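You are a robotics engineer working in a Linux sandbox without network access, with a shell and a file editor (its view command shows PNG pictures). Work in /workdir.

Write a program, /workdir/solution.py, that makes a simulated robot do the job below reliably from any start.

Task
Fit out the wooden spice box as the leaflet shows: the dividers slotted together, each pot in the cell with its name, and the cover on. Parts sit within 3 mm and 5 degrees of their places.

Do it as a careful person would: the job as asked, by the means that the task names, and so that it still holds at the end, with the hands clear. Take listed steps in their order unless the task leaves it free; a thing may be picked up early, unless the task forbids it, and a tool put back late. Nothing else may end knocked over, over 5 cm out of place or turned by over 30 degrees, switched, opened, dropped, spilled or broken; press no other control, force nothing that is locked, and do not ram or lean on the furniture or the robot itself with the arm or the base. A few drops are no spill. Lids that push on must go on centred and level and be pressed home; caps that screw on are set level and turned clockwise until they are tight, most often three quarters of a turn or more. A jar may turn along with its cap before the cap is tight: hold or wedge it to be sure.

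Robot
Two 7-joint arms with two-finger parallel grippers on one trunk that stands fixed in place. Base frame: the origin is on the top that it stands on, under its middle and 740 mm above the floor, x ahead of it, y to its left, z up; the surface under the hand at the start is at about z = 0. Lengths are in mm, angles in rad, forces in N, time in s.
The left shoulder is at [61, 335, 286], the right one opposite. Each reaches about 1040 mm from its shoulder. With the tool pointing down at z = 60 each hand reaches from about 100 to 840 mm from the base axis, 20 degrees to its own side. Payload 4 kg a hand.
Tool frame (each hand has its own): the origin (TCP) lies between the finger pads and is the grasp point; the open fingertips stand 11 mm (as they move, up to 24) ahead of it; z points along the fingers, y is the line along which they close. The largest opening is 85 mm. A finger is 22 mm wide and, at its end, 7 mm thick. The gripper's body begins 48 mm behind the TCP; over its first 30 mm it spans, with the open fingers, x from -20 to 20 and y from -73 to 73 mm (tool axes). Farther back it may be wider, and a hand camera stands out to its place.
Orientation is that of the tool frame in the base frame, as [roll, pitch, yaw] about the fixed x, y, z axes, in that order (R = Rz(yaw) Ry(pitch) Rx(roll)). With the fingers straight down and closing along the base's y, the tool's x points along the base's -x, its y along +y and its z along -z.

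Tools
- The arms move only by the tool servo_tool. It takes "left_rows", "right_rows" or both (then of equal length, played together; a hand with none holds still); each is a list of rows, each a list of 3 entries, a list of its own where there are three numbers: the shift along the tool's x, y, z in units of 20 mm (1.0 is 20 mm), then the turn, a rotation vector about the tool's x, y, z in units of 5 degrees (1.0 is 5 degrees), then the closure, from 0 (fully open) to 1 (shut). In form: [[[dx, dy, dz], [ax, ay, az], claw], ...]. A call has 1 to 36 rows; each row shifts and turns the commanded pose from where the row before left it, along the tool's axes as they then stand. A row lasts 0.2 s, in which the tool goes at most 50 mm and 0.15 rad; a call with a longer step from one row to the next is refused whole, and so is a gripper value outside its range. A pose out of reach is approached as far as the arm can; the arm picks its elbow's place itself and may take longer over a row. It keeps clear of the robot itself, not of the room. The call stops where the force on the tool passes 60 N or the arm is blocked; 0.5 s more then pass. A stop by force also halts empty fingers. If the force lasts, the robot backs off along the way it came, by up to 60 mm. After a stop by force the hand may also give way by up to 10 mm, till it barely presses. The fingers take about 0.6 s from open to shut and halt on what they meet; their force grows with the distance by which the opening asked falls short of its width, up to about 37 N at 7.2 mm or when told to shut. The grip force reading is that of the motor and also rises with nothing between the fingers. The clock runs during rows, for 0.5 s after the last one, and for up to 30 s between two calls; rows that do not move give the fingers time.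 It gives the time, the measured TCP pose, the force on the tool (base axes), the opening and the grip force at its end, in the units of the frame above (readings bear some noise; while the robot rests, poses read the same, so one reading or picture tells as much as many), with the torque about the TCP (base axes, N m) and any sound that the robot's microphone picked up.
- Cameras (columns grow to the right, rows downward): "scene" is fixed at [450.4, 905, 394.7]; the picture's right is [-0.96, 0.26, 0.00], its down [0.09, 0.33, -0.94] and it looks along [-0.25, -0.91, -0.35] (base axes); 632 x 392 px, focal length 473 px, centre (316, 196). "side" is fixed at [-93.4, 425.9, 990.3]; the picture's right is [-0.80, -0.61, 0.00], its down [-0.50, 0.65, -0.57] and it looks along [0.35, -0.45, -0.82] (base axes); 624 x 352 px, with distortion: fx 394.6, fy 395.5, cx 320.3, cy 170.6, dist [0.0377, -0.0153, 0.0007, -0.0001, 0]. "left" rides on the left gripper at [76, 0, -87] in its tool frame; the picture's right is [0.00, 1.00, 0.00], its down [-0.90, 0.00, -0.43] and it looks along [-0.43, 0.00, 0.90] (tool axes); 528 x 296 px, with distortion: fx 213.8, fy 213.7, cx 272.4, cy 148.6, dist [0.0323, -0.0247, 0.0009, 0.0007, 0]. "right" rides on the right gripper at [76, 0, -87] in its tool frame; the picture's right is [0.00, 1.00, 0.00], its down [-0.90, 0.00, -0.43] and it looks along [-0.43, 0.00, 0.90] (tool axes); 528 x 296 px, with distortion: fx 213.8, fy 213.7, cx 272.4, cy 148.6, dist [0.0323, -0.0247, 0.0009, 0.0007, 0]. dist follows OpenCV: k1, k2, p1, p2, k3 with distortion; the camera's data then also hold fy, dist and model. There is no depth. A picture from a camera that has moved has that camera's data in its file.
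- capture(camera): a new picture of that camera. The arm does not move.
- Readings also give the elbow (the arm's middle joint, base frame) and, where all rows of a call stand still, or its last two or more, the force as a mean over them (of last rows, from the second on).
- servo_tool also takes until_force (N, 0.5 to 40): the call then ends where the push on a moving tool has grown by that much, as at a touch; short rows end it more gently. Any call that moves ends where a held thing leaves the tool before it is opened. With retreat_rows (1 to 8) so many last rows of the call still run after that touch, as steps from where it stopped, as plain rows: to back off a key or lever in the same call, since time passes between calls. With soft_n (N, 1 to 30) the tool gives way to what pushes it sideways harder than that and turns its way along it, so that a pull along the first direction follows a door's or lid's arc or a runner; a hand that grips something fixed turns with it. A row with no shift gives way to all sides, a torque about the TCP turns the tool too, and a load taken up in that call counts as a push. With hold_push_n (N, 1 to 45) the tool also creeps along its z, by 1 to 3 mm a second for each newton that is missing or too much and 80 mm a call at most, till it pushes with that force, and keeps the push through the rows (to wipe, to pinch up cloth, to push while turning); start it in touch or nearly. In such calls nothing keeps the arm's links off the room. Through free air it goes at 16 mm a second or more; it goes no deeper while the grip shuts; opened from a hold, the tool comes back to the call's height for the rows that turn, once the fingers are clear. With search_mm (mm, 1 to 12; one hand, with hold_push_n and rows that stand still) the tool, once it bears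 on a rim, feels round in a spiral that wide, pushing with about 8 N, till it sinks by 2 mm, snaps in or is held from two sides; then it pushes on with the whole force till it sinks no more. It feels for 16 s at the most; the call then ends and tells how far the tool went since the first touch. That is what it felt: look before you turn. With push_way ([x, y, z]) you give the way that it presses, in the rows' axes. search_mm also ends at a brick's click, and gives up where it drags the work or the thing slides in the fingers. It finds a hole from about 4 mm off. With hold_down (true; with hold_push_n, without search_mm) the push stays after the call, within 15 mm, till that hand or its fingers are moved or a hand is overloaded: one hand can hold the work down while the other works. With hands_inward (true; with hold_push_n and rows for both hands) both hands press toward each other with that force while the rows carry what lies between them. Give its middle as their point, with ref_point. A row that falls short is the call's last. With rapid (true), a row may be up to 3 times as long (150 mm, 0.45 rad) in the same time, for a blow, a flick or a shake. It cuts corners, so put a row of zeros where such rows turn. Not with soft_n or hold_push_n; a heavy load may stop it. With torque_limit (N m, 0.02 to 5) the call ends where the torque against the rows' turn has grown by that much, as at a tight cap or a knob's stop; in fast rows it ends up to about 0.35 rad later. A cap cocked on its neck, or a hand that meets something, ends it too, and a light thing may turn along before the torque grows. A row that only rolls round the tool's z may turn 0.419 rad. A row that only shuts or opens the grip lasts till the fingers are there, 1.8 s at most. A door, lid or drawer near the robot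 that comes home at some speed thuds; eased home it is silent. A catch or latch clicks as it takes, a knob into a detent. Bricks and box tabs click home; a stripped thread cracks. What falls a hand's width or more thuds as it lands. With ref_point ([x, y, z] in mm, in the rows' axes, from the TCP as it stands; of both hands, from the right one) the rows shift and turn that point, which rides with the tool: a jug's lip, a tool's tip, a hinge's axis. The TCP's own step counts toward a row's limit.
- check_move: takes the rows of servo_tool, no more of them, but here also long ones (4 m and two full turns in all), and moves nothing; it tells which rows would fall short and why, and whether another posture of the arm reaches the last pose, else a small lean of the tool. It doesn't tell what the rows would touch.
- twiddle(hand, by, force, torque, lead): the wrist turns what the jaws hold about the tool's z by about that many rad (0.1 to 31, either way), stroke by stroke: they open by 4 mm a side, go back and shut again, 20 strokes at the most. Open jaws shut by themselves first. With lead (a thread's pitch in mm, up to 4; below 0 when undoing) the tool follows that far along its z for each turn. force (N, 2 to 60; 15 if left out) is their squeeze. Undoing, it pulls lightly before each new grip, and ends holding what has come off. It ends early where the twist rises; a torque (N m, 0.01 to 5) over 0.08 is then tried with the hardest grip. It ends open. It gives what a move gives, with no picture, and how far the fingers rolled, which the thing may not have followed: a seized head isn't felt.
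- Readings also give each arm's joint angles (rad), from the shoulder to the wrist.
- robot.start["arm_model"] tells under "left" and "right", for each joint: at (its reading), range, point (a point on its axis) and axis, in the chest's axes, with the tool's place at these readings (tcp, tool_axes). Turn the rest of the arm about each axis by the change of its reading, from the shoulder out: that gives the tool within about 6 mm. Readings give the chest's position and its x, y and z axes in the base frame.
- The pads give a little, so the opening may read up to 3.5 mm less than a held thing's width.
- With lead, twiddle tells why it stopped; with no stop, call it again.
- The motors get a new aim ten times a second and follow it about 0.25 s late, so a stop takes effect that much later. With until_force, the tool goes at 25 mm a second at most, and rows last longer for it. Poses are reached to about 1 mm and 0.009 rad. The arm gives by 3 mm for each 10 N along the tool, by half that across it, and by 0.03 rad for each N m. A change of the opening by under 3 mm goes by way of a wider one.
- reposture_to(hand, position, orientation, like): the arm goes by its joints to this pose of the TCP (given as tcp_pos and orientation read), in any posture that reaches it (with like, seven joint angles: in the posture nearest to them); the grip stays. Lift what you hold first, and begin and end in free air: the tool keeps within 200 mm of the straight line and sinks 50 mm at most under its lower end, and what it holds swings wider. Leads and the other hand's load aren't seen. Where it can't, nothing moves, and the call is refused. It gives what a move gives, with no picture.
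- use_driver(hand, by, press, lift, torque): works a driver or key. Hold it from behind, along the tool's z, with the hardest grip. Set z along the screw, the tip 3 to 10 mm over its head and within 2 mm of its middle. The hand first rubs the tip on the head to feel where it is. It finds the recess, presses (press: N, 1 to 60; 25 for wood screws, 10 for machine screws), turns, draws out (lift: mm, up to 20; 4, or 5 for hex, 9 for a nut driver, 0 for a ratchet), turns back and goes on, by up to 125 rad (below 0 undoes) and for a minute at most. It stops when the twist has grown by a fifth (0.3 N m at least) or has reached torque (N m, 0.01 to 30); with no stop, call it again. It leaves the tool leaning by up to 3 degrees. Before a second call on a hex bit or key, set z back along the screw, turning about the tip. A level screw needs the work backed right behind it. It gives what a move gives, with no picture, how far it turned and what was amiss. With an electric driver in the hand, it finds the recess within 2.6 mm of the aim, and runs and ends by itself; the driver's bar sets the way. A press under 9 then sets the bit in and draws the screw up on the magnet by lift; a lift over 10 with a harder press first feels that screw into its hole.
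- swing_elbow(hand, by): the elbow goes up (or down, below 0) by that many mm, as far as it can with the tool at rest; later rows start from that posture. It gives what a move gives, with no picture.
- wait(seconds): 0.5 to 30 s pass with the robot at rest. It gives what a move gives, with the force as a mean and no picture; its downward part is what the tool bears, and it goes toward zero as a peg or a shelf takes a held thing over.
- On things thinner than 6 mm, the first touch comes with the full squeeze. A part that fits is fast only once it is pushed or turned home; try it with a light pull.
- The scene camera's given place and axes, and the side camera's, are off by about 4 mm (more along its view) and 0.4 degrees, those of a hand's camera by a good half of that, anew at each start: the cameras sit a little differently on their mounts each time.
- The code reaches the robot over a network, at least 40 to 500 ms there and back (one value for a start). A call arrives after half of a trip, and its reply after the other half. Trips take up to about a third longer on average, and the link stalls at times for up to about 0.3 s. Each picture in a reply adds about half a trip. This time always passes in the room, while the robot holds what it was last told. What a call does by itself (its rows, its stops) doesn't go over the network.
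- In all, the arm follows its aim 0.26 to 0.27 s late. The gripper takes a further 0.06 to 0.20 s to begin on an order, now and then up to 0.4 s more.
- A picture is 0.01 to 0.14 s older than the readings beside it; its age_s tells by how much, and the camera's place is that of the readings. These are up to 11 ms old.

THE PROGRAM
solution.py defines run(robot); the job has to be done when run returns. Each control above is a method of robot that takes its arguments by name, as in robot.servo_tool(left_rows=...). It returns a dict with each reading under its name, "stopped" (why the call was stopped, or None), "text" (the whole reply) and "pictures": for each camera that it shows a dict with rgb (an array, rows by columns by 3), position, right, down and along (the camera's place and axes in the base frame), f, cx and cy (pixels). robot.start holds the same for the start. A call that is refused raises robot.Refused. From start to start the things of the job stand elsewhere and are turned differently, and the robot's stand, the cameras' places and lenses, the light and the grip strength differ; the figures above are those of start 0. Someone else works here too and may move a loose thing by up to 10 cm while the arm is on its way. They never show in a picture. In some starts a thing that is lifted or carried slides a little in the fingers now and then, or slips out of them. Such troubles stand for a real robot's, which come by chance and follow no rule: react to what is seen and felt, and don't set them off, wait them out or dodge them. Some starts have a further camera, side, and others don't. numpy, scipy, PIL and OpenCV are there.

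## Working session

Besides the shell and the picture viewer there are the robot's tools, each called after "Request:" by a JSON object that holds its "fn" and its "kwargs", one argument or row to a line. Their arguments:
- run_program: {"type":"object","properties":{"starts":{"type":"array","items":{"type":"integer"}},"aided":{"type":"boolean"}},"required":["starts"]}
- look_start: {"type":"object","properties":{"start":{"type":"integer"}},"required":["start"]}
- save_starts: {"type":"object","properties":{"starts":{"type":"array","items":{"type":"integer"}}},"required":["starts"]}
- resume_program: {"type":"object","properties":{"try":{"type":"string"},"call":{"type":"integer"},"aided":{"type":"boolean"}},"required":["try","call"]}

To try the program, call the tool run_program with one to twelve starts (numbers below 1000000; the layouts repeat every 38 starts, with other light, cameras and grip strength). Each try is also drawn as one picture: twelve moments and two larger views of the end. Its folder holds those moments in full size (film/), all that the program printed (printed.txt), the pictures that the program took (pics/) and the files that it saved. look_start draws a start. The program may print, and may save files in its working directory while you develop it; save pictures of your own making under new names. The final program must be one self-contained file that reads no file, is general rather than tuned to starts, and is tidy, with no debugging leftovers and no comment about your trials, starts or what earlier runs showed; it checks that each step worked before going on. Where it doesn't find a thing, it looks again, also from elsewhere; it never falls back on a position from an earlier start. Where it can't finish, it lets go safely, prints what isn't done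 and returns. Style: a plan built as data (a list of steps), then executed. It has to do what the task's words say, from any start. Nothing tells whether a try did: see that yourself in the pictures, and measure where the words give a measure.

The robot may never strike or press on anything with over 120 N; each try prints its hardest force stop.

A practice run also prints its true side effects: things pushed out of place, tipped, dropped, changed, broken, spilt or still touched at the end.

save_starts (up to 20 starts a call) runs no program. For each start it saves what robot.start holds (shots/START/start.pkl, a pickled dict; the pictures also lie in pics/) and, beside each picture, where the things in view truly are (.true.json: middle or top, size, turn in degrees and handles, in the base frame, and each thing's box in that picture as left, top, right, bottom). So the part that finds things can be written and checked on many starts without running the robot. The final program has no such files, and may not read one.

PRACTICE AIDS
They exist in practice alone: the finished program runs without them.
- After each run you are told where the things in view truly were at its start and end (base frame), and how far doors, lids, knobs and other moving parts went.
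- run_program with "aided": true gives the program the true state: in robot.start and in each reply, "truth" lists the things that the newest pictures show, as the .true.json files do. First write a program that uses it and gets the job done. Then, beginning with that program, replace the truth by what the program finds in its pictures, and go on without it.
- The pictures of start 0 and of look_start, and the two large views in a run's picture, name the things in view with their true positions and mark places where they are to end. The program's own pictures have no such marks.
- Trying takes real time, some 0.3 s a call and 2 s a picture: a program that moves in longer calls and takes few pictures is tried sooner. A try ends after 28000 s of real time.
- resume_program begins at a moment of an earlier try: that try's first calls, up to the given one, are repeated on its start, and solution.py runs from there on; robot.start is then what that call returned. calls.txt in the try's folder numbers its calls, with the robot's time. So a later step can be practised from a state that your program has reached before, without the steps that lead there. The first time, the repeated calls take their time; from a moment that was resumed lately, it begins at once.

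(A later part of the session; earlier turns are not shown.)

```bash
cd /workdir; sed -n 1,420p src/f_job.py
```

```text
# ---------------------------------------------------------------------------------------------
# How the parts are held
# ---------------------------------------------------------------------------------------------
# width: between the pads; opening: to come and go; aim: height over its place at which a part is
# lined up; gates: heights at which it has to be free of touch; press: the force that seats it;
# slack: how far over its place it may seem to be when it is down.
Handling = namedtuple("Handling", "width opening aim gates press slack")
DIVIDER = Handling(DIVIDER_THICKNESS, 15, 33, (27, 23), 8, 2.5)
POT = Handling(2 * POT_RADIUS, 58, 6, (), 5, 7)
HANDLING = {"long": DIVIDER, "short": DIVIDER, "cover": Handling(2 * KNOB_RADIUS, 44, 11, (4,), 10, 2.5),
            **dict.fromkeys(CELLS, POT)}
HOVER, NEAR = 100.0, 28.0                       # how far back from a grip the hand stops to look
SLIPS = [(0, 2, 0), (0, 8, 0), (6, 0, 0), (-6, 0, 0),       # along the tool's x and z, and degrees about its y
         *[(0, 3, way * angle) for angle in (10, 20, 32, 45) for way in (1, -1)]]
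STEEP_LEANS = range(-60, 61, 15)
IN_GUIDES = np.array([0.1, 0.2, 8, 0.003, 0.08, 0.002])     # how far a slotted divider may give, in its own axes
IN_HAND = np.array([4, 1, 2, 0.01, 0.05, 0.02])             # how far a part may give, in the tool's axes


def grips_of(kind, leans):
    """Tool poses in a part's frame; the tool may lean about the line along which the fingers close."""
    grips = []
    for lean in np.array(leans) * DEG:
        if kind in DIVIDER_HALF:
            yaws, touch, beyond = (0, 180), (-18, 0, -9), 7 - 9 * abs(np.sin(lean))
        elif kind == "cover":
            yaws, touch, beyond = range(0, 360, 30), (0, 0, KNOB_TOP - 7), 10 - 9 * abs(np.sin(lean))
        else:
            yaws, touch, beyond = range(0, 360, 15), (0, 0, POT_HEIGHT / 2 + 16 * np.cos(lean)), 5.5
        grips += [turn(z=yaw * DEG) @ shift(*touch) @ DOWN @ turn(y=lean)
                  @ shift(z=beyond - fingertip(HANDLING[kind].width)) for yaw in yaws]
    return np.array(grips)


def balls_round(thing):
    """Balls that fill a thing, as rows of x, y, z, radius."""
    low, high = thing.shape.low, thing.shape.high
    if thing.kind in CELLS:
        return np.c_[carry(thing.pose, np.vstack([ring(16, 10, 8), ring(16, 38, 8)])), np.full(16, 10)]
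    radius = 13.0
    axes = [np.linspace(a + radius, b - radius, int((b - a) / 24) + 1) if b - a > 2 * radius else [(a + b) / 2]
            for a, b in zip(low, high)]
    centres = carry(thing.pose, grid(*axes[:2], axes[2][:1]))
    return np.c_[centres, np.full(len(centres), radius)]


# ---------------------------------------------------------------------------------------------
# What is where
# ---------------------------------------------------------------------------------------------
PARKED = {"left": pointing_down((440, -45, 700), 135 * DEG, 60 * DEG), "right": HOMES["right"]}
LOOKOUTS = [[("right", pointing_down((350, -224, 430), 90 * DEG)),
             ("right", pointing_down((350, -540, 430), 90 * DEG, 30 * DEG)), ("right", HOMES["right"]),
             ("left", HOMES["left"]), ("left", pointing_down((300, 170, 440), 90 * DEG, -20 * DEG))],
            [("right", pointing_down((450, -540, 380), 150 * DEG)), ("right", pointing_down((230, -580, 380), 0)),
             ("right", pointing_down((280, -100, 380), 180 * DEG)),
             ("left", pointing_down((300, 330, 400), 180 * DEG))]]
KINDS = {"box": "box", "cover": "cover", "long divider": "long", "left divider": "short", "right divider": "short",
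         **{name: name for name in CELLS}}


def viewpoints(point, leans, offsets):
    """Tool poses, turned every way and at these leans, with the camera at these offsets from a point."""
    return np.array([pointing_down(point, yaw * DEG, lean * DEG) @ shift(*offset - CAMERA_AT)
                     for yaw in range(0, 360, 20) for lean in leans for offset in np.array(offsets)])


class Scene:
    """The two arms and what they know of the things on the table."""

    def __init__(self, robot):
        self.robot = robot
        self.arms = {side: Arm(robot, side) for side in ("left", "right")}
        self.things = {}
        self.placed = {}                        # poses in the box's frame of the parts that are in it
        self.held = self.grip = None            # the name of what the working arm holds; its pose in the tool frame
        self.arm = self.arms["right"]
        self.table = None                       # the chart of the last survey
        self.surveyed = False
        self.fixed = [wall([0, 0, -1], -BOARD_Z), capsule([0, 0, 0], [0, 0, 40], 70),
                      capsule([0, 0, 80], [-200, 0, 900], 45)]
        self.fixed += [capsule(arm.shoulder * [1, 1, 0], arm.shoulder, 52) for arm in self.arms.values()]

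    def others(self, name):
        return [thing for other, thing in self.things.items() if other != name]

    def solids(self, but=None):
        return self.fixed + [thing.distance for name, thing in self.things.items() if name not in (but, self.held)]

    def partner(self, arm):
        return self.arms["left" if arm.side == "right" else "right"]

    def obstacles(self, arm, but=None):
        """What an arm has to avoid once the other one is parked."""
        return self.solids(but) + self.partner(arm).solids(PARKED[self.partner(arm).side], 25)

    # -- getting about --
    def rise(self):
        """Bring both hands from wherever they start to above everything."""
        for side in ("right", "left"):
            self.arm = self.arms[side]
            self.arm.go_home()

    def travel(self, arm, pose):
        held = [self.things[self.held].distance] if self.held and arm is not self.arm else []
        arm.go(pose, self.solids() + self.partner(arm).solids() + held)

    def park(self, arm):
        if not arm.at(PARKED[arm.side]):
            self.travel(arm, PARKED[arm.side])

    def go(self, pose):
        """Move the working arm, with the other one out of its way."""
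        self.park(self.partner(self.arm))
        self.travel(self.arm, pose)

    def look_at(self, point, height=200, slant=0.55, roll=None, arms=None, away=0):
        """Look at a point from so high over it and at this slant, with the camera so far away from where it is."""
        poses = viewpoints(point, (0, -20, 20, -40, 40), [(slant * height, 0, -height)])
        moved = np.linalg.norm((poses - self.arm.pose)[:, :3] @ np.r_[CAMERA_AT, 1], axis=-1)
        options = []
        for arm in arms or self.arms.values():
            costs = arm.costs([poses], self.obstacles(arm), arm.gap) + 2 * (arm is not self.arm)
            costs += 0.7 * np.abs(arm.roll(poses) - (arm.roll(arm.pose) if roll is None else roll))
            costs += 0.15 * np.maximum(away - moved, 0)
            options += [(costs[k], arm, poses[k]) for k in np.argsort(costs)[:3] if np.isfinite(costs[k])]
        for _, self.arm, pose in sorted(options, key=lambda option: option[0]):
            if arms is None:
                self.calibrate()
            try:
                self.go(pose)
                return self.arm.look()
            except Trouble as trouble:
                print(trouble)
        raise Trouble(f"no camera gets to see the place {np.round(point)}")

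    def post_watcher(self):
        """Bring the other hand to where its camera sees the held divider's side."""
        watcher, thing = self.partner(self.arm), self.things[self.held]
        point = thing.middle * [1, 1, 0] + [0, 0, 60]
        offsets = grid([0.4], [-0.6, 0, 0.6], [-1])
        poses = viewpoints(point, range(-45, 76, 15), np.vstack([far * unit(offsets) for far in (220, 280, 360)]))
        sights = poses[:, :3] @ np.r_[CAMERA_AT, 1] - point
        solids = self.solids() + self.arm.solids(margin=15) + self.arm.solids(shift(z=-70) @ self.arm.pose, 15)
        costs = watcher.costs([poses], solids, watcher.gap) + 0.04 * np.linalg.norm(sights, axis=-1)
        costs += 40 * np.maximum(0.62 - np.abs(unit(sights) @ thing.pose[:3, 1]), 0)
        costs += 40 * np.maximum(np.abs(unit(sights)[:, 2] - 0.6) - 0.15, 0)
        for k in np.argsort(costs)[:min(np.isfinite(costs).sum(), 150)]:
            if watcher.route(watcher.pose, poses[k], solids) is not None:
                return self.travel(watcher, poses[k])
        raise Trouble(f"the {watcher.side} camera doesn't get to see the {self.held}")

    def side_view(self):
        """The other hand's view of the held divider, made to agree with the box where that is in it."""
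        watcher = self.partner(self.arm)
        if watcher.at(PARKED[watcher.side]):
            self.post_watcher()
        view, eye = watcher.look(), copy.copy(watcher.eye)
        view.hide([carry(self.arm.pose, corners) for corners in finger_outlines(self.arm.gap) + HAND_OUTLINES])
        view.eye = eye
        if fit(copy.copy(self.things["box"]), [view], self.others("box"), FIXED, (7, 4, 2.5, 2), calibrate=eye) < 0.4:
            view.eye = watcher.eye
        return view

    def look_again(self, point, height=200):
        """Look at a point from another side than the working hand's camera does now."""
        roll = self.arm.roll(self.arm.pose)
        return self.look_at(point, height, roll=roll - np.copysign(0.85, roll), arms=[self.arm], away=80)

    def calibrate(self):
        """Learn how the working arm's camera sits, from looks at the box from several sides."""
        arm, box, views = self.arm, self.things["box"], []
        if arm.eye.calibrated:
            return
        way = np.sign(arm.roll(arm.pose)) or 1.0
        for height, slant, roll in ((200, 0.3, 1.5), (200, 0.75, 0), (140, 0.35, 0), (180, 0.3, -1.5)):
            before = box.middle
            views.append(self.look_at(before, height, slant, way * roll, [arm]))
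            self.find("box", views[-1])
            box.pose = flat(*box.pose[:2, 3], 0, yaw_of(box.pose))
            if len(views) > 1 and np.linalg.norm(box.middle - before) > 14:
                raise Trouble("the box has moved")
        if fit(box, views, self.others("box"), reaches=(10, 7, 4, 2.5, 2), calibrate=arm.eye) < 0.5:
            arm.eye.correction = np.eye(4)
            raise Trouble("the looks at the box don't agree")
        arm.eye.calibrated = True

    # -- finding things --
    def survey(self):
        """Look over the whole table and find all that isn't in the box."""
        views = []
        for lookouts in LOOKOUTS:
            for side, pose in sorted(lookouts, key=lambda lookout: lookout[0] != self.arm.side):
                try:
                    self.arm = self.arms[side]
                    self.go(pose)
                    views.append(self.arm.look())
                except Trouble as trouble:
                    print(trouble)
            try:
                self.take_stock(views)
                self.surveyed = True
                return
            except Lost as lost:
                print(lost)
        raise Trouble("not all things were found")

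    def take_stock(self, views):
        def chart():
            seen = [thing for name, thing in found.items() if name == "leaflet" or thing.kind in DIVIDER_HALF]
            return Chart([view.without(seen) for view in views], (450, -110), (540, 790), 4)

        def best(name, pattern, yaws, least=0.5):
            score, pose = chart().best(pattern, yaws * DEG)
            if score < least:
                raise Lost(f"the {name} is not in sight")
            return pose

        found = {}
        if "leaflet" not in self.things:
            foot = best("leaflet", leaflet_pattern(), np.arange(-165, -14, 1.5), 0.7)
            self.fixed += [wall(*side) for side in walls(chart(), foot)] + [Thing("stand", foot).distance]
            self.things["leaflet"] = Thing("leaflet", foot @ turn(x=-LEAFLET_LEAN))
        found["leaflet"] = self.things["leaflet"]
        found["cover"] = Thing("cover", best("cover", COVER_PATTERN, np.arange(0, 180, 5)) @ shift(z=COVER_REST))
        if "box" in self.things and np.linalg.norm((found["cover"].middle - self.things["box"].middle)[:2]) < 70:
            found["box"] = self.things["box"]
            found["cover"].pose[2, 3] = SHOULDER_Z + 4
        else:
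            found["box"] = Thing("box", best("box", self.box_pattern(), np.arange(0, 360, 6)))
        found.update({name: Thing(KINDS[name], found["box"].pose @ pose) for name, pose in self.placed.items()})
        for name, kind in KINDS.items():
            if kind in DIVIDER_HALF and name not in found:
                pose = best(name, divider_pattern(kind, RACK_TOP), np.arange(0, 180, 3))
                found[name] = Thing(kind, pose @ shift(z=RACK_TOP))
        self.table = chart()
        self.things.update(found)
        self.take_stock_of_pots(views, pot_places(self.table, found.values()))

    def take_stock_of_pots(self, views, places):
        """Look closely at the likely places till all loose pots are found, and give them their names."""
        names = [name for name in CELLS if name not in self.placed]
        known = [thing for name, thing in self.things.items() if name not in names]
        places = places[np.min([solid(np.c_[places, np.full(len(places), 40)]) for solid in self.fixed], 0) > 15]
        pots, close = [], []
        for place in places[:len(names) + 3]:
            if len(pots) == len(names) or any(np.linalg.norm(pot.middle[:2] - place) < 35 for pot in pots):
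                continue
            close.append(self.look_at(np.r_[place, 30]))
            found = [(*find_pot(close[-1], place, known + pots), close[-1])]
            if found[0][1] < 0.6:
                close.append(self.look_again(np.r_[place, 30]))
                found.append((*find_pot(close[-1], place, known + pots), close[-1]))
            pot, share, pot.view = max(found, key=lambda entry: entry[1])
            if share > 0.42:
                pots.append(pot)
        if len(pots) < len(names):
            raise Lost("a pot is not in sight")
        scores = [[spice_scores(pot.pose, views + close)[name] for name in names] for pot in pots]
        for row, column in zip(*linear_sum_assignment(np.log(np.reshape(scores, (len(pots),) * 2) + 0.02), True)):
            self.things[names[column]] = Thing(names[column], pots[row].pose)
            self.turn_to_label(self.things[names[column]], pots[row].view)

    @staticmethod
    def turn_to_label(pot, view):
        """Turn a pot's frame to its lettering, where that can be read."""
        if tilt_of(pot.pose) < 50 * DEG:
            angle, clearness = read_label(pot, [view])
            if clearness > 0.42:
                pot.pose = pot.pose @ turn(z=angle)

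    def box_pattern(self):
        parts = [Thing("box", np.eye(4))] + [Thing(KINDS[name], pose) for name, pose in self.placed.items()]
        return [part for part in pattern_of(parts) if part[0] not in ("beech", "brass", "salt")]

    def refine(self, name, view, reaches=(4, 2.5, 2), least=0.0):
        """Correct a thing's pose from a view, unless less than a share of its edges fit; give that share."""
        thing, others = copy.copy(self.things[name]), self.others(name)
        if name in CELLS:
            thing, share = fit_pot(name, [thing.pose], view, others, reaches)
        else:
            level = name != "cover" and view.eye.calibrated
            share = fit(thing, [view], others, ON_TABLE if level else PROPPED, reaches)
        if share >= least:
            self.move(name, thing.pose)
        return share

    def move(self, name, pose):
        """Note a thing's new pose; the box takes along what is in it."""
        self.things[name].pose = pose
        if name == "box":
            for part, place in self.placed.items():
                self.things[part].pose = pose @ place

    def locate_pot(self, name, view):
        pot, others = self.things[name], self.others(name)
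        if self.refine(name, view, (7, 4, 2.5, 2), least=0.5) < 0.5:
            places = pot_places(Chart([view.without([self.things["leaflet"]])], pot.middle[:2], 170, 3), others)
            for found, share in (find_pot(view, place, others, name) for place in places[:2]):
                unmoved = np.linalg.norm(found.middle - pot.middle) < 10
                if share > 0.3 and unmoved or share > 0.45 and spice_scores(found.pose, [view])[name] > 0.1:
                    pot.pose = found.pose
                    break
            else:
                raise Lost(f"the {name} is not where it was")
        self.turn_to_label(pot, view)

    def locate(self, name, view):
        """Find a thing in a close view, though it may have been moved by a hand's width."""
        if name in CELLS:
            return self.locate_pot(name, view)
        thing = self.things[name]
        before = thing.pose
        fits = [(self.refine(name, view, (6, 4, 2.5, 2)), thing.pose)]
        if fits[0][0] < 0.65 or thing.kind in DIVIDER_HALF:
            pattern = (self.box_pattern() if name == "box" else COVER_PATTERN if name == "cover"
                       else divider_pattern(thing.kind, before[2, 3]))
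            alike = [other for other in self.others(name) if {thing.kind, other.kind} <= set(DIVIDER_HALF)]
            hidden = alike + [self.things[other] for other in (self.held, "leaflet") if other not in (None, "cover")]
            guess = Chart([view.without(hidden)], before[:2, 3], 240, 3).best(
                pattern, yaw_of(before) + np.arange(-45, 46, 3) * DEG)[1]
            self.move(name, shift(z=COVER_REST if name == "cover" else before[2, 3]) @ guess)
            fits.append((self.refine(name, view, (12, 8, 5, 3, 2)), thing.pose))
        share, pose = max(fits, key=lambda entry: entry[0])
        self.move(name, pose if share > 0.45 else before)
        if share <= 0.45:
            raise Lost(f"the {name} is not where it was")

    def find(self, name, view):
        """Locate a thing in a view, or else from higher up and another side."""
        try:
            self.locate(name, view)
        except Lost:
            self.locate(name, self.look_again(self.things[name].middle, 290))


# ---------------------------------------------------------------------------------------------
# The work
# ---------------------------------------------------------------------------------------------
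class Job(Scene):
    def __init__(self, robot):
        super().__init__(robot)
        self.origin = None                      # where the held part came from
        self.tried, self.failed = None, []      # the tool pose being worked at; those at which trouble came up

    # -- choosing --
    def costs(self, arm, name, poses, least=0.0):
        """How awkward it is to take or leave a part at each of these tool poses."""
        costs = arm.costs([poses, poses @ shift(z=-NEAR), poses @ shift(z=-HOVER), shift(z=SAFE_Z) @ poses],
                          self.obstacles(arm, but=name), HANDLING[KINDS[name]].opening, least)
        for pose in self.failed:
            costs += 5 * (np.abs(poses - pose)[:, :3] < [0.3, 0.3, 0.3, 50]).all((1, 2))
        return costs

    def choose(self, name, goals, leans=range(-30, 31, 10), least=0.0):
        """The arm, grip and goal with which a part is moved most easily, or None."""
        grips, options = grips_of(KINDS[name], leans), []
        picks = self.things[name].pose @ grips
        for arm in self.arms.values():
            costs = self.costs(arm, name, picks, least) + 1.0 * (not arm.eye.calibrated)
            costs += 0.3 * np.abs(arm.roll(picks) - arm.roll(arm.pose)) if arm is self.arm else 1.5
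            costs += 1.5 * np.abs(grips[:, 1, 1]) * (name == "cover") + 2 * (name in CELLS and arm.side == "left")
            good = np.argsort(costs)[:min(np.isfinite(costs).sum(), 50)]
            for goal in goals if len(good) else ():
                total = costs[good] + self.costs(arm, name, goal @ grips[good])
                options.append((total.min(), arm, grips[good[total.argmin()]], goal))
        best = min(options, key=lambda option: option[0], default=(np.inf,))
        return best[1:] if np.isfinite(best[0]) else None

    def free_spots(self, name):
        """Level poses on bare table with room round them, some near the right arm's base and some far from it."""
        bare = (self.table.map("table", 0) > 0.5).astype(np.uint8)
        margin = self.table.cell * cv2.distanceTransform(cv2.medianBlur(bare, 5), cv2.DIST_L2, 3)[::6, ::6].ravel()
        points = np.c_[self.table.places[::6, ::6].reshape(-1, 2), np.full(len(margin), 30)][margin > 42]
        room = np.min([solid(points) for solid in self.solids(but=name)[1:]], 0)
        reach = np.linalg.norm((points - self.arms["right"].shoulder)[:, :2], axis=-1)
        costs = 0.3 * np.linalg.norm(points - self.things["box"].middle, axis=-1) + 4 * np.maximum(120 - room, 0)
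        spots, free = [], room > 50
        for wanted in (350, 450, 520, 560, 600, 640):
            if free.any():
                spots.append(points[free][(costs + 3 * np.abs(reach - wanted))[free].argmin()])
                free &= np.linalg.norm(points - spots[-1], axis=-1) > 90
        return [flat(*spot[:2], 0, yaw * DEG) for spot in spots for yaw in range(0, 360, 15)]

    def lying_spots(self, name, spots):
        """Poses in which a pot lies at one of these spots and can then be stood up at one of them."""
        arm, grips = self.arms["right"], grips_of(name, STEEP_LEANS)
        grips = grips[np.abs(grips[:, 1, 1]) > 0.99]
        standing = np.min([self.costs(arm, name, spot @ grips) for spot in spots], 0)
        lying = [spot @ shift(z=POT_RADIUS) @ turn(y=90 * DEG) @ shift(z=-POT_HEIGHT / 2) for spot in spots]
        costs = np.array([(standing + self.costs(arm, name, pose @ grips)).min() for pose in lying])
        return [pose for pose, cost in zip(lying, costs) if cost < costs.min() + 3]

    def plan(self, step):
        """Arm, grip and goal for a step; a pot that can't go straight in is first stood or laid on the table."""
        name = step.name
        for least in (0, -6):                   # where there is no other way, a finger may brush past a neighbour
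            choice = self.choose(name, [self.things["box"].pose @ place for place in step.places], least=least)
            if choice is None and name in CELLS:
                spots = self.free_spots(name)
                choice = (self.choose(name, spots, STEEP_LEANS, least)
                          or self.choose(name, self.lying_spots(name, spots), range(-150, 151, 15), least))
            if choice:
                return choice
        raise Trouble(f"no hand can move the {name}")

    # -- picking up --
    def pick_up(self, step):
        """Take a step's part; give the pose where it is to go."""
        name, seen = step.name, False
        thing, handling = self.things[name], HANDLING[KINDS[name]]
        for _ in range(6):
            arm, grip, goal = self.plan(step)
            hover = thing.pose @ grip @ shift(z=-HOVER)
            if seen and arm is self.arm and arm.at(hover, 25, 20 * DEG):
                break
            self.arm = arm
            self.calibrate()
            arm.opening = handling.opening
            self.tried = thing.pose @ grip
            self.go(hover)
```

```bash
cd /workdir; sed -n 421,1000p src/f_job.py
```

```text
            self.find(name, arm.look())
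            seen = True
        else:
            raise Trouble(f"no steady grip on the {name} was found")
        arm.slide(thing.pose @ grip @ shift(z=-NEAR))
        view = arm.look()
        for _ in range(3):
            if self.refine(name, view) < 0.3:
                raise Trouble(f"the {name} has moved")
            error = untwist(inverse(view.tool) @ thing.pose @ grip)
            if np.linalg.norm(error[:3]) < 2.2 and np.linalg.norm(error[3:5]) < 3 * DEG:
                break
            rows = int(np.linalg.norm(error[:3]) / 4) + 1
            if arm.send([error / rows] * rows + [np.zeros(6)], until_force=8):
                raise Trouble(f"the fingers met something at the {name}")
            view = arm.look()
        self.origin, self.grip = thing.pose, inverse(view.tool) @ thing.pose
        if name in CELLS:
            self.grip = shift(y=-carry(inverse(view.tool), thing.middle)[1]) @ self.grip
        arm.set_opening(0)
        self.held = name
        self.placed.pop(name, None)
        arm.load = balls_round(Thing(thing.kind, self.grip))
        self.check_fingers()
        stopped = arm.step([0, 0, 30], rows=5, rest=0, until_force=20)
        self.check_fingers()
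        if stopped:
            raise Trouble(f"the {name} doesn't come up freely")
        return goal

    def check_fingers(self):
        if self.held and not 0.4 < self.arm.gap / HANDLING[KINDS[self.held]].width < 1.8:
            raise Dropped(f"the {self.held} is not between the fingers")

    def glance(self):
        """A look by the working hand, with the held part noted where it should be."""
        self.check_fingers()
        view = self.arm.look()
        self.things[self.held].pose = view.tool @ self.grip
        return view

    def check_hold(self, view):
        """See how the held part sits in the fingers.

        Its own hand sees a divider edge-on, and a pot mirrors too much for small changes to be believed.
        """
        thing, others, glassy = self.things[self.held], self.others(self.held), self.held in CELLS
        views = [view, self.side_view()] if thing.kind in DIVIDER_HALF else [view]
        axes, before = view.tool @ shift(z=fingertip(self.arm.gap) - 8), thing.pose
        centre, fits = thing.middle, []

        def attempt(slip, freedom, bonus):
            thing.pose = axes @ slip @ inverse(axes) @ before
            share = fit(thing, views, others, freedom, (7, 4, 2.5, 2), axes)
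            colours = agreement(thing, view, others, centre) / 500 if glassy else 0
            fits.append((share + colours + bonus, share, thing.pose))
            return share

        freedom, bonus, enough = (FIXED, 0.42, 0.45) if glassy else (IN_HAND, 0.03, 0.75)
        if attempt(np.eye(4), freedom, bonus) < enough:
            for x, z, angle in SLIPS:
                attempt(shift(x, 0, z) @ turn(y=angle * DEG), IN_HAND, 0)
        thing.pose = max(fits, key=lambda entry: entry[0])[2]
        if max(share for _, share, _ in fits) < 0.33:
            raise Trouble(f"the {self.held} sits askew in the fingers")
        self.grip = inverse(view.tool) @ thing.pose

    # -- setting down --
    def line_up(self, place, height, tries=4):
        """Bring the held part to so high over its place in the box, by what the camera shows of both.

        Gives the height reached, or None if the part is too far off to be righted down there.
        """
        arm, thing = self.arm, self.things[self.held]
        foot = [0, 0, thing.shape.low[2]]
        for left in reversed(range(tries)):
            view = self.glance()
            if self.refine("box", view, least=0.6) < 0.25:
                return None
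            self.check_hold(view)
            goal = shift(z=height) @ self.things["box"].pose @ place
            rotation = untwist(goal @ inverse(thing.pose))[3:]
            coarse = 1.5 * DEG if thing.kind in CELLS else 0.62 * GRID_RAD
            rotation = np.round(rotation / GRID_RAD) * GRID_RAD * (np.abs(rotation) > coarse)
            turned = shift(*view.tool[:3, 3]) @ turn(*rotation) @ shift(*-view.tool[:3, 3]) @ thing.pose
            error = carry(goal, foot) - carry(turned, foot)
            if np.linalg.norm(rotation) > 6 * DEG or np.linalg.norm(error[:2]) > 10:
                return None
            if not left or (np.abs(error[:2]).max() < 0.62 * GRID_MM and not rotation.any()):
                return height - error[2]
            arm.step(np.round(error / GRID_MM) * GRID_MM, rotation, rows=1 + int(np.linalg.norm(rotation) / 0.05))

    def lower(self, height, handling):
        """Lower the held part from this height over its place; say whether it got there."""
        arm = self.arm
        arm.step([0, 0, 0], rest=2)
        level, free = arm.pose[2, 3] - height, arm.force
        for gate in handling.gates:
            way = np.round(level + gate - arm.pose[2, 3])
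            arm.step([0, 0, way], rows=int(abs(way) / 2) + 1, rest=3)
            if (arm.force - free)[2] > 2.5:
                return False
        if arm.pose[2, 3] - level > 10:
            way = np.round(level + 3 - arm.pose[2, 3])
            arm.step([0, 0, way], rows=int(-way / 2.5) + 1, rest=0, until_force=handling.press)
        way = int(level - 6 - arm.pose[2, 3])
        arm.step([0, 0, way], rows=max(abs(way), 1), rest=0, until_force=handling.press)
        return arm.pose[2, 3] - level < handling.slack

    def approach(self, place):
        """Carry the held part over its place in the box and down to where it is lined up."""
        arm, name, box = self.arm, self.held, self.things["box"]
        foot = (box.pose @ place)[2, 3] + self.things[name].shape.low[2]

        def over(height):
            return shift(z=height) @ box.pose @ place @ inverse(self.grip)

        for _ in range(4):
            self.tried = over(0)
            self.go(over(SAFE_Z + 15 - foot))
            view = self.glance()
            self.find("box", view)
            if arm.at(over(SAFE_Z + 15 - foot), 20, 6 * DEG):
                self.check_hold(view)
            if arm.at(over(SAFE_Z + 15 - foot), 20, 6 * DEG):
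                break
        else:
            raise Trouble(f"the {name} doesn't get over its place")
        arm.slide(over(SAFE_Z - 20 - foot))
        way = untwist(inverse(arm.pose) @ over(HANDLING[KINDS[name]].aim))
        if arm.send([way / 10] * 10 + [np.zeros(6)], until_force=6):
            self.check_fingers()
            return False
        return True

    def set_in(self, place):
        """Put the held part in its place in the box; if it meets something, try again a little to the side."""
        arm, handling, near = self.arm, HANDLING[KINDS[self.held]], False
        for x, y in ((0, 0), (0, 0), (0, 0), (0.8, 0), (-0.8, 0), (0, 0.8), (0, -0.8), (1.6, 0), (-1.6, 0)):
            near = near or self.approach(place)
            height = self.line_up(place @ shift(x, y), handling.aim) if near else None
            near, top = height is not None, arm.pose[2, 3]
            if near and self.lower(height, handling):
                self.let_go()
                return
            self.check_fingers()
            arm.step([0, 0, np.round(top - arm.pose[2, 3]) if near else 45], rows=4)
        raise Trouble(f"the {self.held} doesn't go in")

    def set_aside(self, goal):
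        """Put the held part down outside the box."""
        arm, thing = self.arm, self.things[self.held]
        self.go(shift(z=SAFE_Z) @ goal @ inverse(self.grip))
        try:
            self.check_hold(self.glance())
        except Dropped:
            raise
        except Trouble as trouble:
            print(trouble)
        arm.slide(shift(z=SAFE_Z - 15) @ goal @ inverse(self.grip))
        if not arm.step([0, 0, 30 - SAFE_Z], rows=12, rest=0, until_force=5):
            arm.step([0, 0, -24], rows=16, rest=0, until_force=5)
        thing.pose = arm.pose @ self.grip
        self.let_go()

    def let_go(self):
        arm, thing = self.arm, self.things[self.held]
        thing.pose = arm.pose @ self.grip
        arm.set_opening(HANDLING[thing.kind].opening)
        self.held, arm.load = None, np.zeros((0, 4))
        arm.follow([arm.pose, arm.pose @ shift(z=-NEAR), shift(z=35) @ arm.pose @ shift(z=-NEAR)], 0.5)

    def sits(self, step):
        """See whether a part is in one of its places, and note it if so; a near thing takes a second look."""
        name, thing, box = step.name, self.things[step.name], self.things["box"]
        place = min(step.places, key=lambda place: np.abs(box.pose @ place - thing.pose)[:3, :3].sum())
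        ends, offs = np.array([thing.shape.low, thing.shape.high, thing.shape.high * [1, -1, 1]]) * [1, 1, 0], []
        for again, strict in ((thing.kind in DIVIDER_HALF, 0.7), (True, 1.0)):
            view = self.look_again(thing.middle, 170) if again else self.arm.look()
            if name != "cover":
                self.find("box", view)
            if thing.kind in DIVIDER_HALF:
                thing.pose = box.pose @ place
                share = fit(thing, [view], self.others(name), IN_GUIDES, axes=thing.pose)
            else:
                share = self.refine(name, view, (6, 4, 2.5, 2))
            if name in CELLS:
                self.turn_to_label(thing, view)
            if share < 0.4:
                continue
            offs.append(untwist(inverse(box.pose @ place) @ thing.pose))
            off = twist(np.mean(offs, 0))
            if (np.hypot(*off[:2, 3]) < (4 if name == "cover" else 2.1 * strict)
                    and abs(yaw_of(off)) < 3.2 * DEG * strict and np.abs(carry(off, ends)[:, 2]).max() < 2.5):
                self.placed[name] = place @ off if name in CELLS else place
                return True
        return False

    def put(self, step):
        """One try at a step; say whether the part is in its place after it."""
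        goal = self.pick_up(step)
        place = inverse(self.things["box"].pose) @ goal
        if not any(np.allclose(place, other, atol=1e-3) for other in step.places):
            self.set_aside(goal)
            return False
        self.set_in(place)
        return self.sits(step)

    def recover(self):
        """After trouble: go up, and put back what is still in the hand."""
        arm = self.arm
        arm.step([0, 0, 0], rest=0)
        arm.step([0, 0, np.clip(SAFE_Z + 40 - arm.pose[2, 3], 0, 60)], rows=6)
        try:
            self.check_fingers()
            if self.held:
                self.set_aside(self.origin)
        except Dropped as dropped:
            print(dropped)
            self.things[self.held].pose = self.origin
            self.held, arm.load = None, np.zeros((0, 4))

    def carry_out(self, step, tries=8):
        """Do a step, starting afresh after trouble; say whether it is done."""
        for attempt in range(tries):
            try:
                if self.held or self.arm.pose[2, 3] < SAFE_Z:
                    self.recover()
                if not self.surveyed:
                    self.survey()
                if self.put(step):
                    return True
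            except (Trouble, self.robot.Refused) as trouble:
                print(f"{step.name}: {trouble}")
                if self.tried is not None and not isinstance(trouble, Dropped):
                    self.failed.append(self.tried)
                if type(trouble) is Lost or attempt % 3 == 2:
                    self.surveyed = False
        return False

    def stand_clear(self):
        try:
            if self.held:
                self.recover()
        except Trouble as trouble:
            print(trouble)
        try:
            self.go(PARKED[self.arm.side])
        except Trouble as trouble:
            print(trouble)


# ---------------------------------------------------------------------------------------------
# The plan: the parts in the leaflet's order, each with its possible poses in the box's frame
# ---------------------------------------------------------------------------------------------
Step = namedtuple("Step", "name places")


def either_way(x, y, z, yaw):
    return [flat(x, y, z, yaw), flat(x, y, z, yaw + np.pi)]


PLAN = [Step("long divider", either_way(0, 0, FLOOR_Z + DIVIDER_HEIGHT, 0)),
        Step("left divider", either_way(-CROSSING, 0, FLOOR_Z + DIVIDER_HEIGHT, np.pi / 2)),
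        Step("right divider", either_way(CROSSING, 0, FLOOR_Z + DIVIDER_HEIGHT, np.pi / 2)),
        *[Step(name, [flat(x, y, FLOOR_Z, 0)]) for name, (x, y) in CELLS.items()],
        Step("cover", either_way(0, 0, SHOULDER_Z, 0))]


def run(robot):
    job = Job(robot)
    job.rise()
    undone = list(PLAN)
    while undone and job.carry_out(undone[0]):
        print(f"The {undone.pop(0).name} is in its place.")
    job.stand_clear()
    if undone:
        print("Not done:", ", ".join(step.name for step in undone))
```

```bash
cd /workdir; cat src/dev_rec.py; cat build.sh; ls tools runs; cat tools/rl.py; cat tools/ed.py; cat tools/dry.py | head -120
```

```text
# ======================= development only =======================
import pickle, sys, time, traceback
np.set_printoptions(precision=1, suppress=True, linewidth=200)
_TR = None
_JOB = None
def _t(*a):
    if _TR is not None:
        print(*a, file=_TR, flush=True)
def _six(P):
    u = untwist(P); return np.r_[u[:3], u[3:] / DEG]
def _pv(P):
    return np.r_[P[:3, 3], yaw_of(P) / DEG, tilt_of(P) / DEG]
class Rec:
    def __init__(s, robot, out):
        s.robot, s.start, s.Refused, s.n, s.clock, s.out = robot, robot.start, robot.Refused, 0, 0, out
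        if out: pickle.dump(('start', {}, robot.start, None), out)
    def __getattr__(s, name):
        def call(**k):
            s.n += 1
            try:
                r = getattr(s.robot, name)(**k)
            except s.Refused as e:
                _t('#%d' % s.n, name, 'REFUSED', e)
                if s.out: pickle.dump((name, k, str(e), None), s.out)
                raise
            j = _JOB
            who = [f.name for f in traceback.extract_stack()[:-1] if f.name not in ('w', 'call', 'send', 'follow', 'look')][-3:]
            snap = dict(things={n: (t.kind, t.pose.copy()) for n, t in j.things.items()}, held=j.held, grip=j.grip, who=who,
                        placed=dict(j.placed), corr={a: j.arms[a].eye.correction for a in j.arms}) if name == 'capture' else None
            if s.out: pickle.dump((name, k, r, snap), s.out); s.out.flush()
            s.clock = r.get('clock', s.clock)
            side = k.get('hand') or k.get('camera') or ('left' if 'left_rows' in k else 'right')
            if name == 'capture':
                _t('#%d %.0fs PIC %s %s' % (s.n, s.clock, side, '>'.join(who)))
            else:
                rows = k.get(side + '_rows', [])
                _t('#%d %.0fs %s %s[%d]' % (s.n, s.clock, '>'.join(who), side[0], len(rows)), np.array(r[side + '_tcp_pos']), 'F', np.array(r[side + '_ft_force']),
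                   'gap %.1f' % r[side + '_finger_gap'], 'J', np.array(r[side + '_joint angles']), ('STOP ' + str(r['stopped'])) if r['stopped'] else '',
                   ' '.join(l for l in r['text'].split('\n') if 'sound' in l.lower() or 'heard' in l.lower()))
            return r
        return call
def _wrap(cls, name, show):
    f = getattr(cls, name)
    def w(s, *a, **k):
        t0 = time.process_time()
        try:
            r = f(s, *a, **k)
        except Trouble as e:
            _t('   !', name, type(e).__name__, e); raise
        _t('   ', name, show(s, r, *a), '(%.1fs)' % (time.process_time() - t0)); return r
    setattr(cls, name, w)
_wrap(Scene, 'refine', lambda s, r, n, *a: '%s %.2f %s' % (n, r, _pv(s.things[n].pose)))
_wrap(Scene, 'locate', lambda s, r, n, *a: '%s %s' % (n, _pv(s.things[n].pose)))
_cal = Scene.calibrate
def calibrate(s):
    was = s.arm.eye.calibrated; _cal(s)
    if not was: _t('    calibrated', s.arm.side, _six(s.arm.eye.correction))
Scene.calibrate = calibrate
_wrap(Scene, 'survey', lambda s, r: ''.join('\n        %s %s' % (n, _pv(t.pose)) for n, t in s.things.items()))
_wrap(Job, 'check_hold', lambda s, r, v: 'grip %s' % _six(s.grip @ DOWN))
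_wrap(Scene, 'side_view', lambda s, r: 'own' if r.eye is s.partner(s.arm).eye else _six(r.eye.correction))
_wrap(Job, 'line_up', lambda s, r, p, *a: 'height %s err %s' % (r if r is None else round(r, 1), _six(inverse(s.things['box'].pose @ p) @ s.things[s.held].pose)))
_wrap(Job, 'lower', lambda s, r, *a: r)
_wrap(Job, 'plan', lambda s, r, st: '%s %s tool %s lean %.0f' % (st.name, r[0].side, (s.things[st.name].pose @ r[1])[:3, 3], np.degrees(np.arccos(-(s.things[st.name].pose @ r[1])[2, 2]))))
_wrap(Job, 'sits', lambda s, r, st: '%s %s %s' % (st.name, r, min((_six(inverse(s.things['box'].pose @ p) @ s.things[st.name].pose) for p in st.places), key=np.linalg.norm)))
_init = Job.__init__
def _newinit(s, robot):
    global _JOB
    _JOB = s; _init(s, robot)
Job.__init__ = _newinit
_run = run
def run(robot, record=True):
    global _TR
    _TR = open('trace.txt', 'w') if record else sys.stdout
    rec = Rec(robot, open('rec.pkl', 'wb') if record else None)
    try:
        _run(rec)
    except Exception:
        _t(traceback.format_exc()); raise
    print('clock %.0f calls %d cpu %.0f' % (rec.clock, rec.n, time.process_time()))
#!/bin/bash
cd /workdir; cat src/[a-z]_*.py ${1:+src/dev_$1.py} > solution.py; python3 -c "import ast;ast.parse(open('solution.py').read())"; wc -l solution.py
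runs:
003_start2
004_start0
005_start2
006_start2
007_start2
008_start13
008_start4
009_start1
009_start12
009_start19
009_start27
009_start3
009_start30
009_start6
009_start8
010_start2
010_start7
011_start2
011_start7
012_start2
012_start4
013_start13
013_start19
013_start27
013_start6
014_start6
015_start13
015_start19
015_start3
015_start32
015_start8
015_start9
016_start19
017_start13
017_start19
018_start13
018_start19
019_start1
019_start12
019_start14
019_start20
019_start3
019_start30
019_start32
019_start33
019_start34
019_start37
019_start8
019_start9

tools:
acc.py
c1.py
c2.py
dl.py
dry.py
dry2.py
dry3.py
dryall.sh
dryv.sh
dv.py
ed.py
ev.sh
f1.py
f2.py
f3.py
f4.py
f5.py
f6.py
g1.py
g2.py
g3.py
g4.py
g5.py
g6.py
g7.py
g8.py
h1.py
kin0.py
l1.py
l2.py
l3.py
l4.py
l5.py
lib.py
m1.py
m2.py
m3.py
m4.py
m5.py
mk.py
p1.py
p2.py
pl.py
rl.py
sheet.py
smoke.py
tab.py
tab.txt
tab2.py
tr.sh
truth.py
v0.py
w1.py
xlib.py
"""helpers for recorded runs"""
from lib import *
import glob
class Run:
    def __init__(s,name):
        s.dir=glob.glob(f'/workdir/runs/{name}')[0]; s.calls=[]
        with open(s.dir+'/rec.pkl','rb') as f:
            while True:
                try: s.calls.append(pickle.load(f))
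                except (EOFError,pickle.UnpicklingError): break
        s.start=s.calls[0][2]; s.eyes={'left':Eye(),'right':Eye()}; s.views={}; s.last={}
        last={'left':s.start,'right':s.start}
        for n,(name,k,r,snap) in enumerate(s.calls):
            if name=='capture':
                side=k['camera']; rd=last[side]; P=shift(*rd[side+'_tcp_pos']); P[:3,:3]=Rotation.from_euler('xyz',rd[side+'_orientation']).as_matrix()
                s.last[n]=(side,P,rd[side+'_finger_gap'])
            elif n and not isinstance(r,str):
                last[k.get('hand') or ('left' if 'left_rows' in k else 'right')]=r
        s.pics=sorted(s.last)
    def view(s,n):
        for m in s.pics:
            if m<=n and m not in s.views:
                side,P,gap=s.last[m]; pic=s.calls[m][2]['pictures'][side]
                v=View(pic,s.eyes[side],P,gap); v.raw=pic['rgb']; v.side=side; v.n=m; s.views[m]=v
        v=s.views[n]; v.eye.correction=s.calls[n][3]['corr'][v.side]; return v
    def snap(s,n): return s.calls[n][3]
    def things(s,n): return {k:Thing(kind,P.copy()) for k,(kind,P) in s.calls[n][3]['things'].items()}
    def after(s,n): return s.things(min([m for m in s.pics if m>n] or [n]))
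    def truth(s,n):
        t=s.calls[n][2].get('truth',[]); return t.get('things',[]) if isinstance(t,dict) else t
def mosaic(ims,cols=2,path='/workdir/tmp/o.png'):
    h=max(i.shape[0] for i in ims); w=max(i.shape[1] for i in ims)
    ims=[np.pad(i,[[0,h-i.shape[0]],[0,w-i.shape[1]],[0,0]]) for i in ims]
    while len(ims)%cols: ims.append(ims[0]*0)
    cv2.imwrite(path,np.vstack([np.hstack(ims[i:i+cols]) for i in range(0,len(ims),cols)]))
"""edit helper: rep(file, old, new) / between(file, start, end, new)"""
def rep(f,old,new,n=1):
    p='/workdir/src/'+f; s=open(p).read(); assert s.count(old)>=1,('missing',old); assert n is None or s.count(old)==n,('count',s.count(old),old)
    open(p,'w').write(s.replace(old,new))
def between(f,start,end,new):
    p='/workdir/src/'+f; s=open(p).read(); assert s.count(start)==1,('start',s.count(start),start); i=s.index(start); j=s.index(end,i+1) if end else len(s)
    open(p,'w').write(s[:i]+new+s[j:])
from lib import *
from truth import truth
import time,types,sys
class Fake:
    class Refused(Exception): pass
    def __init__(s,st):
        s.start=st; s.r=dict(st); s.job=None; s.rows=0; s.calls=0; s.pics=0; s.minroom=1e9
    def servo_tool(s,left_rows=None,right_rows=None,until_force=None):
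        side='left' if left_rows else 'right'; a=s.job.arms[side]; a.reading=s.r; P=a.pose; stop=None; rows=left_rows or right_rows
        assert len(rows)<=36; s.rows+=len(rows); s.calls+=1
        for d,w,c in rows:
            d=np.array(d)*20; w=np.array(w)*5*DEG; assert np.linalg.norm(d)<=50 and np.linalg.norm(w)<=.15,(d,w)
            P=P@twist(np.r_[d,w]); j=s.job
            if until_force and j.held and (P[:3,:3]@d)[2]<0:
                t=j.things[j.held]; foot=carry(P@j.grip,[0,0,t.shape.low[2]]); foot[2]-=POT_RADIUS*np.sin(tilt_of(P@j.grip))*(t.kind in CELLS); inb=np.linalg.norm(foot[:2]-j.things['box'].pose[:2,3])<90
                if foot[2]<((SHOULDER_Z if t.kind=='cover' else FLOOR_Z) if inb else 0): stop='force'; break
        r=dict(s.r); r[side+'_tcp_pos']=P[:3,3]; r[side+'_orientation']=Rotation.from_matrix(P[:3,:3]).as_euler('xyz'); r['stopped']=stop
        r[side+'_elbow']=a.elbow(a.wrist(P)); r[side+'_finger_gap']=max(85*(1-c),s.width if c==1 else 0); r[side+'_ft_force']=[0,0,0]; r[side+'_joint angles']=a.joints(P); s.r=r
        return r
    def reposture_to(s,hand,position,orientation,like):
        a=s.job.arms[hand]; r=dict(s.r); r[hand+'_tcp_pos']=position; r[hand+'_orientation']=orientation; s.r=a.reading=r; r[hand+'_elbow']=a.elbow(a.wrist(a.pose)); r[hand+'_joint angles']=like; return r
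def _look(a): a.robot.pics+=1; return types.SimpleNamespace(tool=a.pose)
Arm.look=_look
class Dry(Job):
    def sits(s,step):
        t=s.things[step.name]; b=s.things['box']
        if t.kind in DIVIDER_HALF: s.look_again(t.middle,170)
        s.placed[step.name]=min(step.places,key=lambda p:np.abs(b.pose@p-t.pose)[:3,:3].sum()); t.pose=b.pose@s.placed[step.name]; return True
    def locate(s,n,v): s.robot.width=HANDLING[KINDS[n]].width if n!='box' else getattr(s.robot,'width',0)
    def refine(s,*a,**k): return 1
    def turn_to_label(s,*a): pass
    def check_hold(s,v):
        w=s.partner(s.arm); t=s.things[s.held]
        if t.kind in DIVIDER_HALF and w.at(PARKED[w.side]):
            s.post_watcher(); d=carry(w.pose,CAMERA_AT)-t.middle*[1,1,0]-[0,0,60]; s.log[-1]+='(%d,%.2f,%.2f)'%(np.linalg.norm(d),abs(unit(d)@t.pose[:3,1]),unit(d)[2])
    def calibrate(s):
        if s.arm.eye.calibrated: return
        for h,sl,ro in ((200,.3,-1.5),(200,.75,0),(140,.35,0),(180,.3,1.5)): s.look_at(s.things['box'].middle,h,sl,ro,[s.arm])
        s.arm.eye.calibrated=True
    def take_stock(s,views):
        if s.things: return
        T=s.T; sh=iter(['left divider','right divider']); rng=s.rng
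        L=[t for t in T if 'leaflet' in t['name']][0]; F=tpose(L)@shift(y=-96.5); s.things['leaflet']=Thing('leaflet',F@turn(x=-LEAFLET_LEAN))
        a=round((L['yaw']+90)/45)*45*DEG; w=np.array([np.cos(a),np.sin(a),0]); v=np.cross(w,[0,0,1]); s.fixed+=[wall(w,w@F[:3,3]+215),wall(v,v@F[:3,3]+float(os.environ.get('SW',790))),Thing('stand',F).distance]
        for t in true_things(T):
            n={'long':'long divider'}.get(t.kind,t.kind) if t.kind!='short' else next(sh)
            if t.kind in CELLS and t.t['tilt']: t.pose=flat(*t.t['centre'],rng.uniform(0,6.3))@turn(y=t.t['tilt']*DEG)@shift(z=-POT_HEIGHT/2)
            elif t.kind in CELLS: t.pose=t.pose@turn(z=rng.uniform(0,6.3))
            s.things[n]=t
        C=Chart([],(450,-110),(540,790),4); P=np.dstack([C.places,np.zeros(C.places.shape[:2])]); ok=(P@v<v@F[:3,3]+780)&(P@w<w@F[:3,3]+200)&(P@w>w@F[:3,3]-630)
        for t in T:
            l=np.abs(carry(inverse(tpose(t)),P)); ok&=~((l[...,0]<t['size'][0]/2)&(l[...,1]<t['size'][1]/2))
        C.maps['table',0]=ok*1.; s.table=C
        for n in CELLS: s.look_at(s.things[n].middle)
    def pick_up(s,step):
        g=super().pick_up(step); lean=np.degrees(np.arccos(-s.arm.pose[2,2]))
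        s.log.append(step.name[:4]+':'+s.arm.side[0]+('/%d'%lean if lean>3 else '')); return g
    def set_aside(s,g): s.log[-1]+='*'; super().set_aside(g)
import os
if os.environ.get('WHY'):
  _r=Arm.route
  def route(a,s,e,S):
    p=_r(a,s,e,S)
    if p is None:
        print('NOROUTE',a.side,s[:3,3],s[:3,2],'roll %.1f'%a.roll(s),'->',e[:3,3],e[:3,2],'roll %.1f'%a.roll(e))
        for rb in(0,1):
            P=np.array([s]+a.sweep(shift(z=max(0,150-s[2,3]))@s,shift(z=max(0,150-e[2,3]))@e,rb)[::2]+[e]); R=np.array([a.room(P,[x],a.balls) for x in S])
            print('   ',a.reaches(P)*1,R.min(0).astype(int),R.argmin(0))
    return p
  Arm.route=route
for n in map(int,sys.argv[1:]):
    R=Fake(pickle.load(open(f'/workdir/shots/{n%38}/start.pkl','rb'))); J=Dry(R); R.job=J; J.T=truth(n%38); J.rng=np.random.default_rng(n); J.log=[]; t0=time.time()
    J.rise(); ok=all(J.carry_out(st) for st in PLAN); J.stand_clear()
    print(n,'OK' if ok else 'FAIL',' '.join(J.log),'| %ds %d calls %d pics cpu %.0f'%(R.rows*.2+R.calls*.8,R.calls,R.pics,time.time()-t0),flush=True)
```

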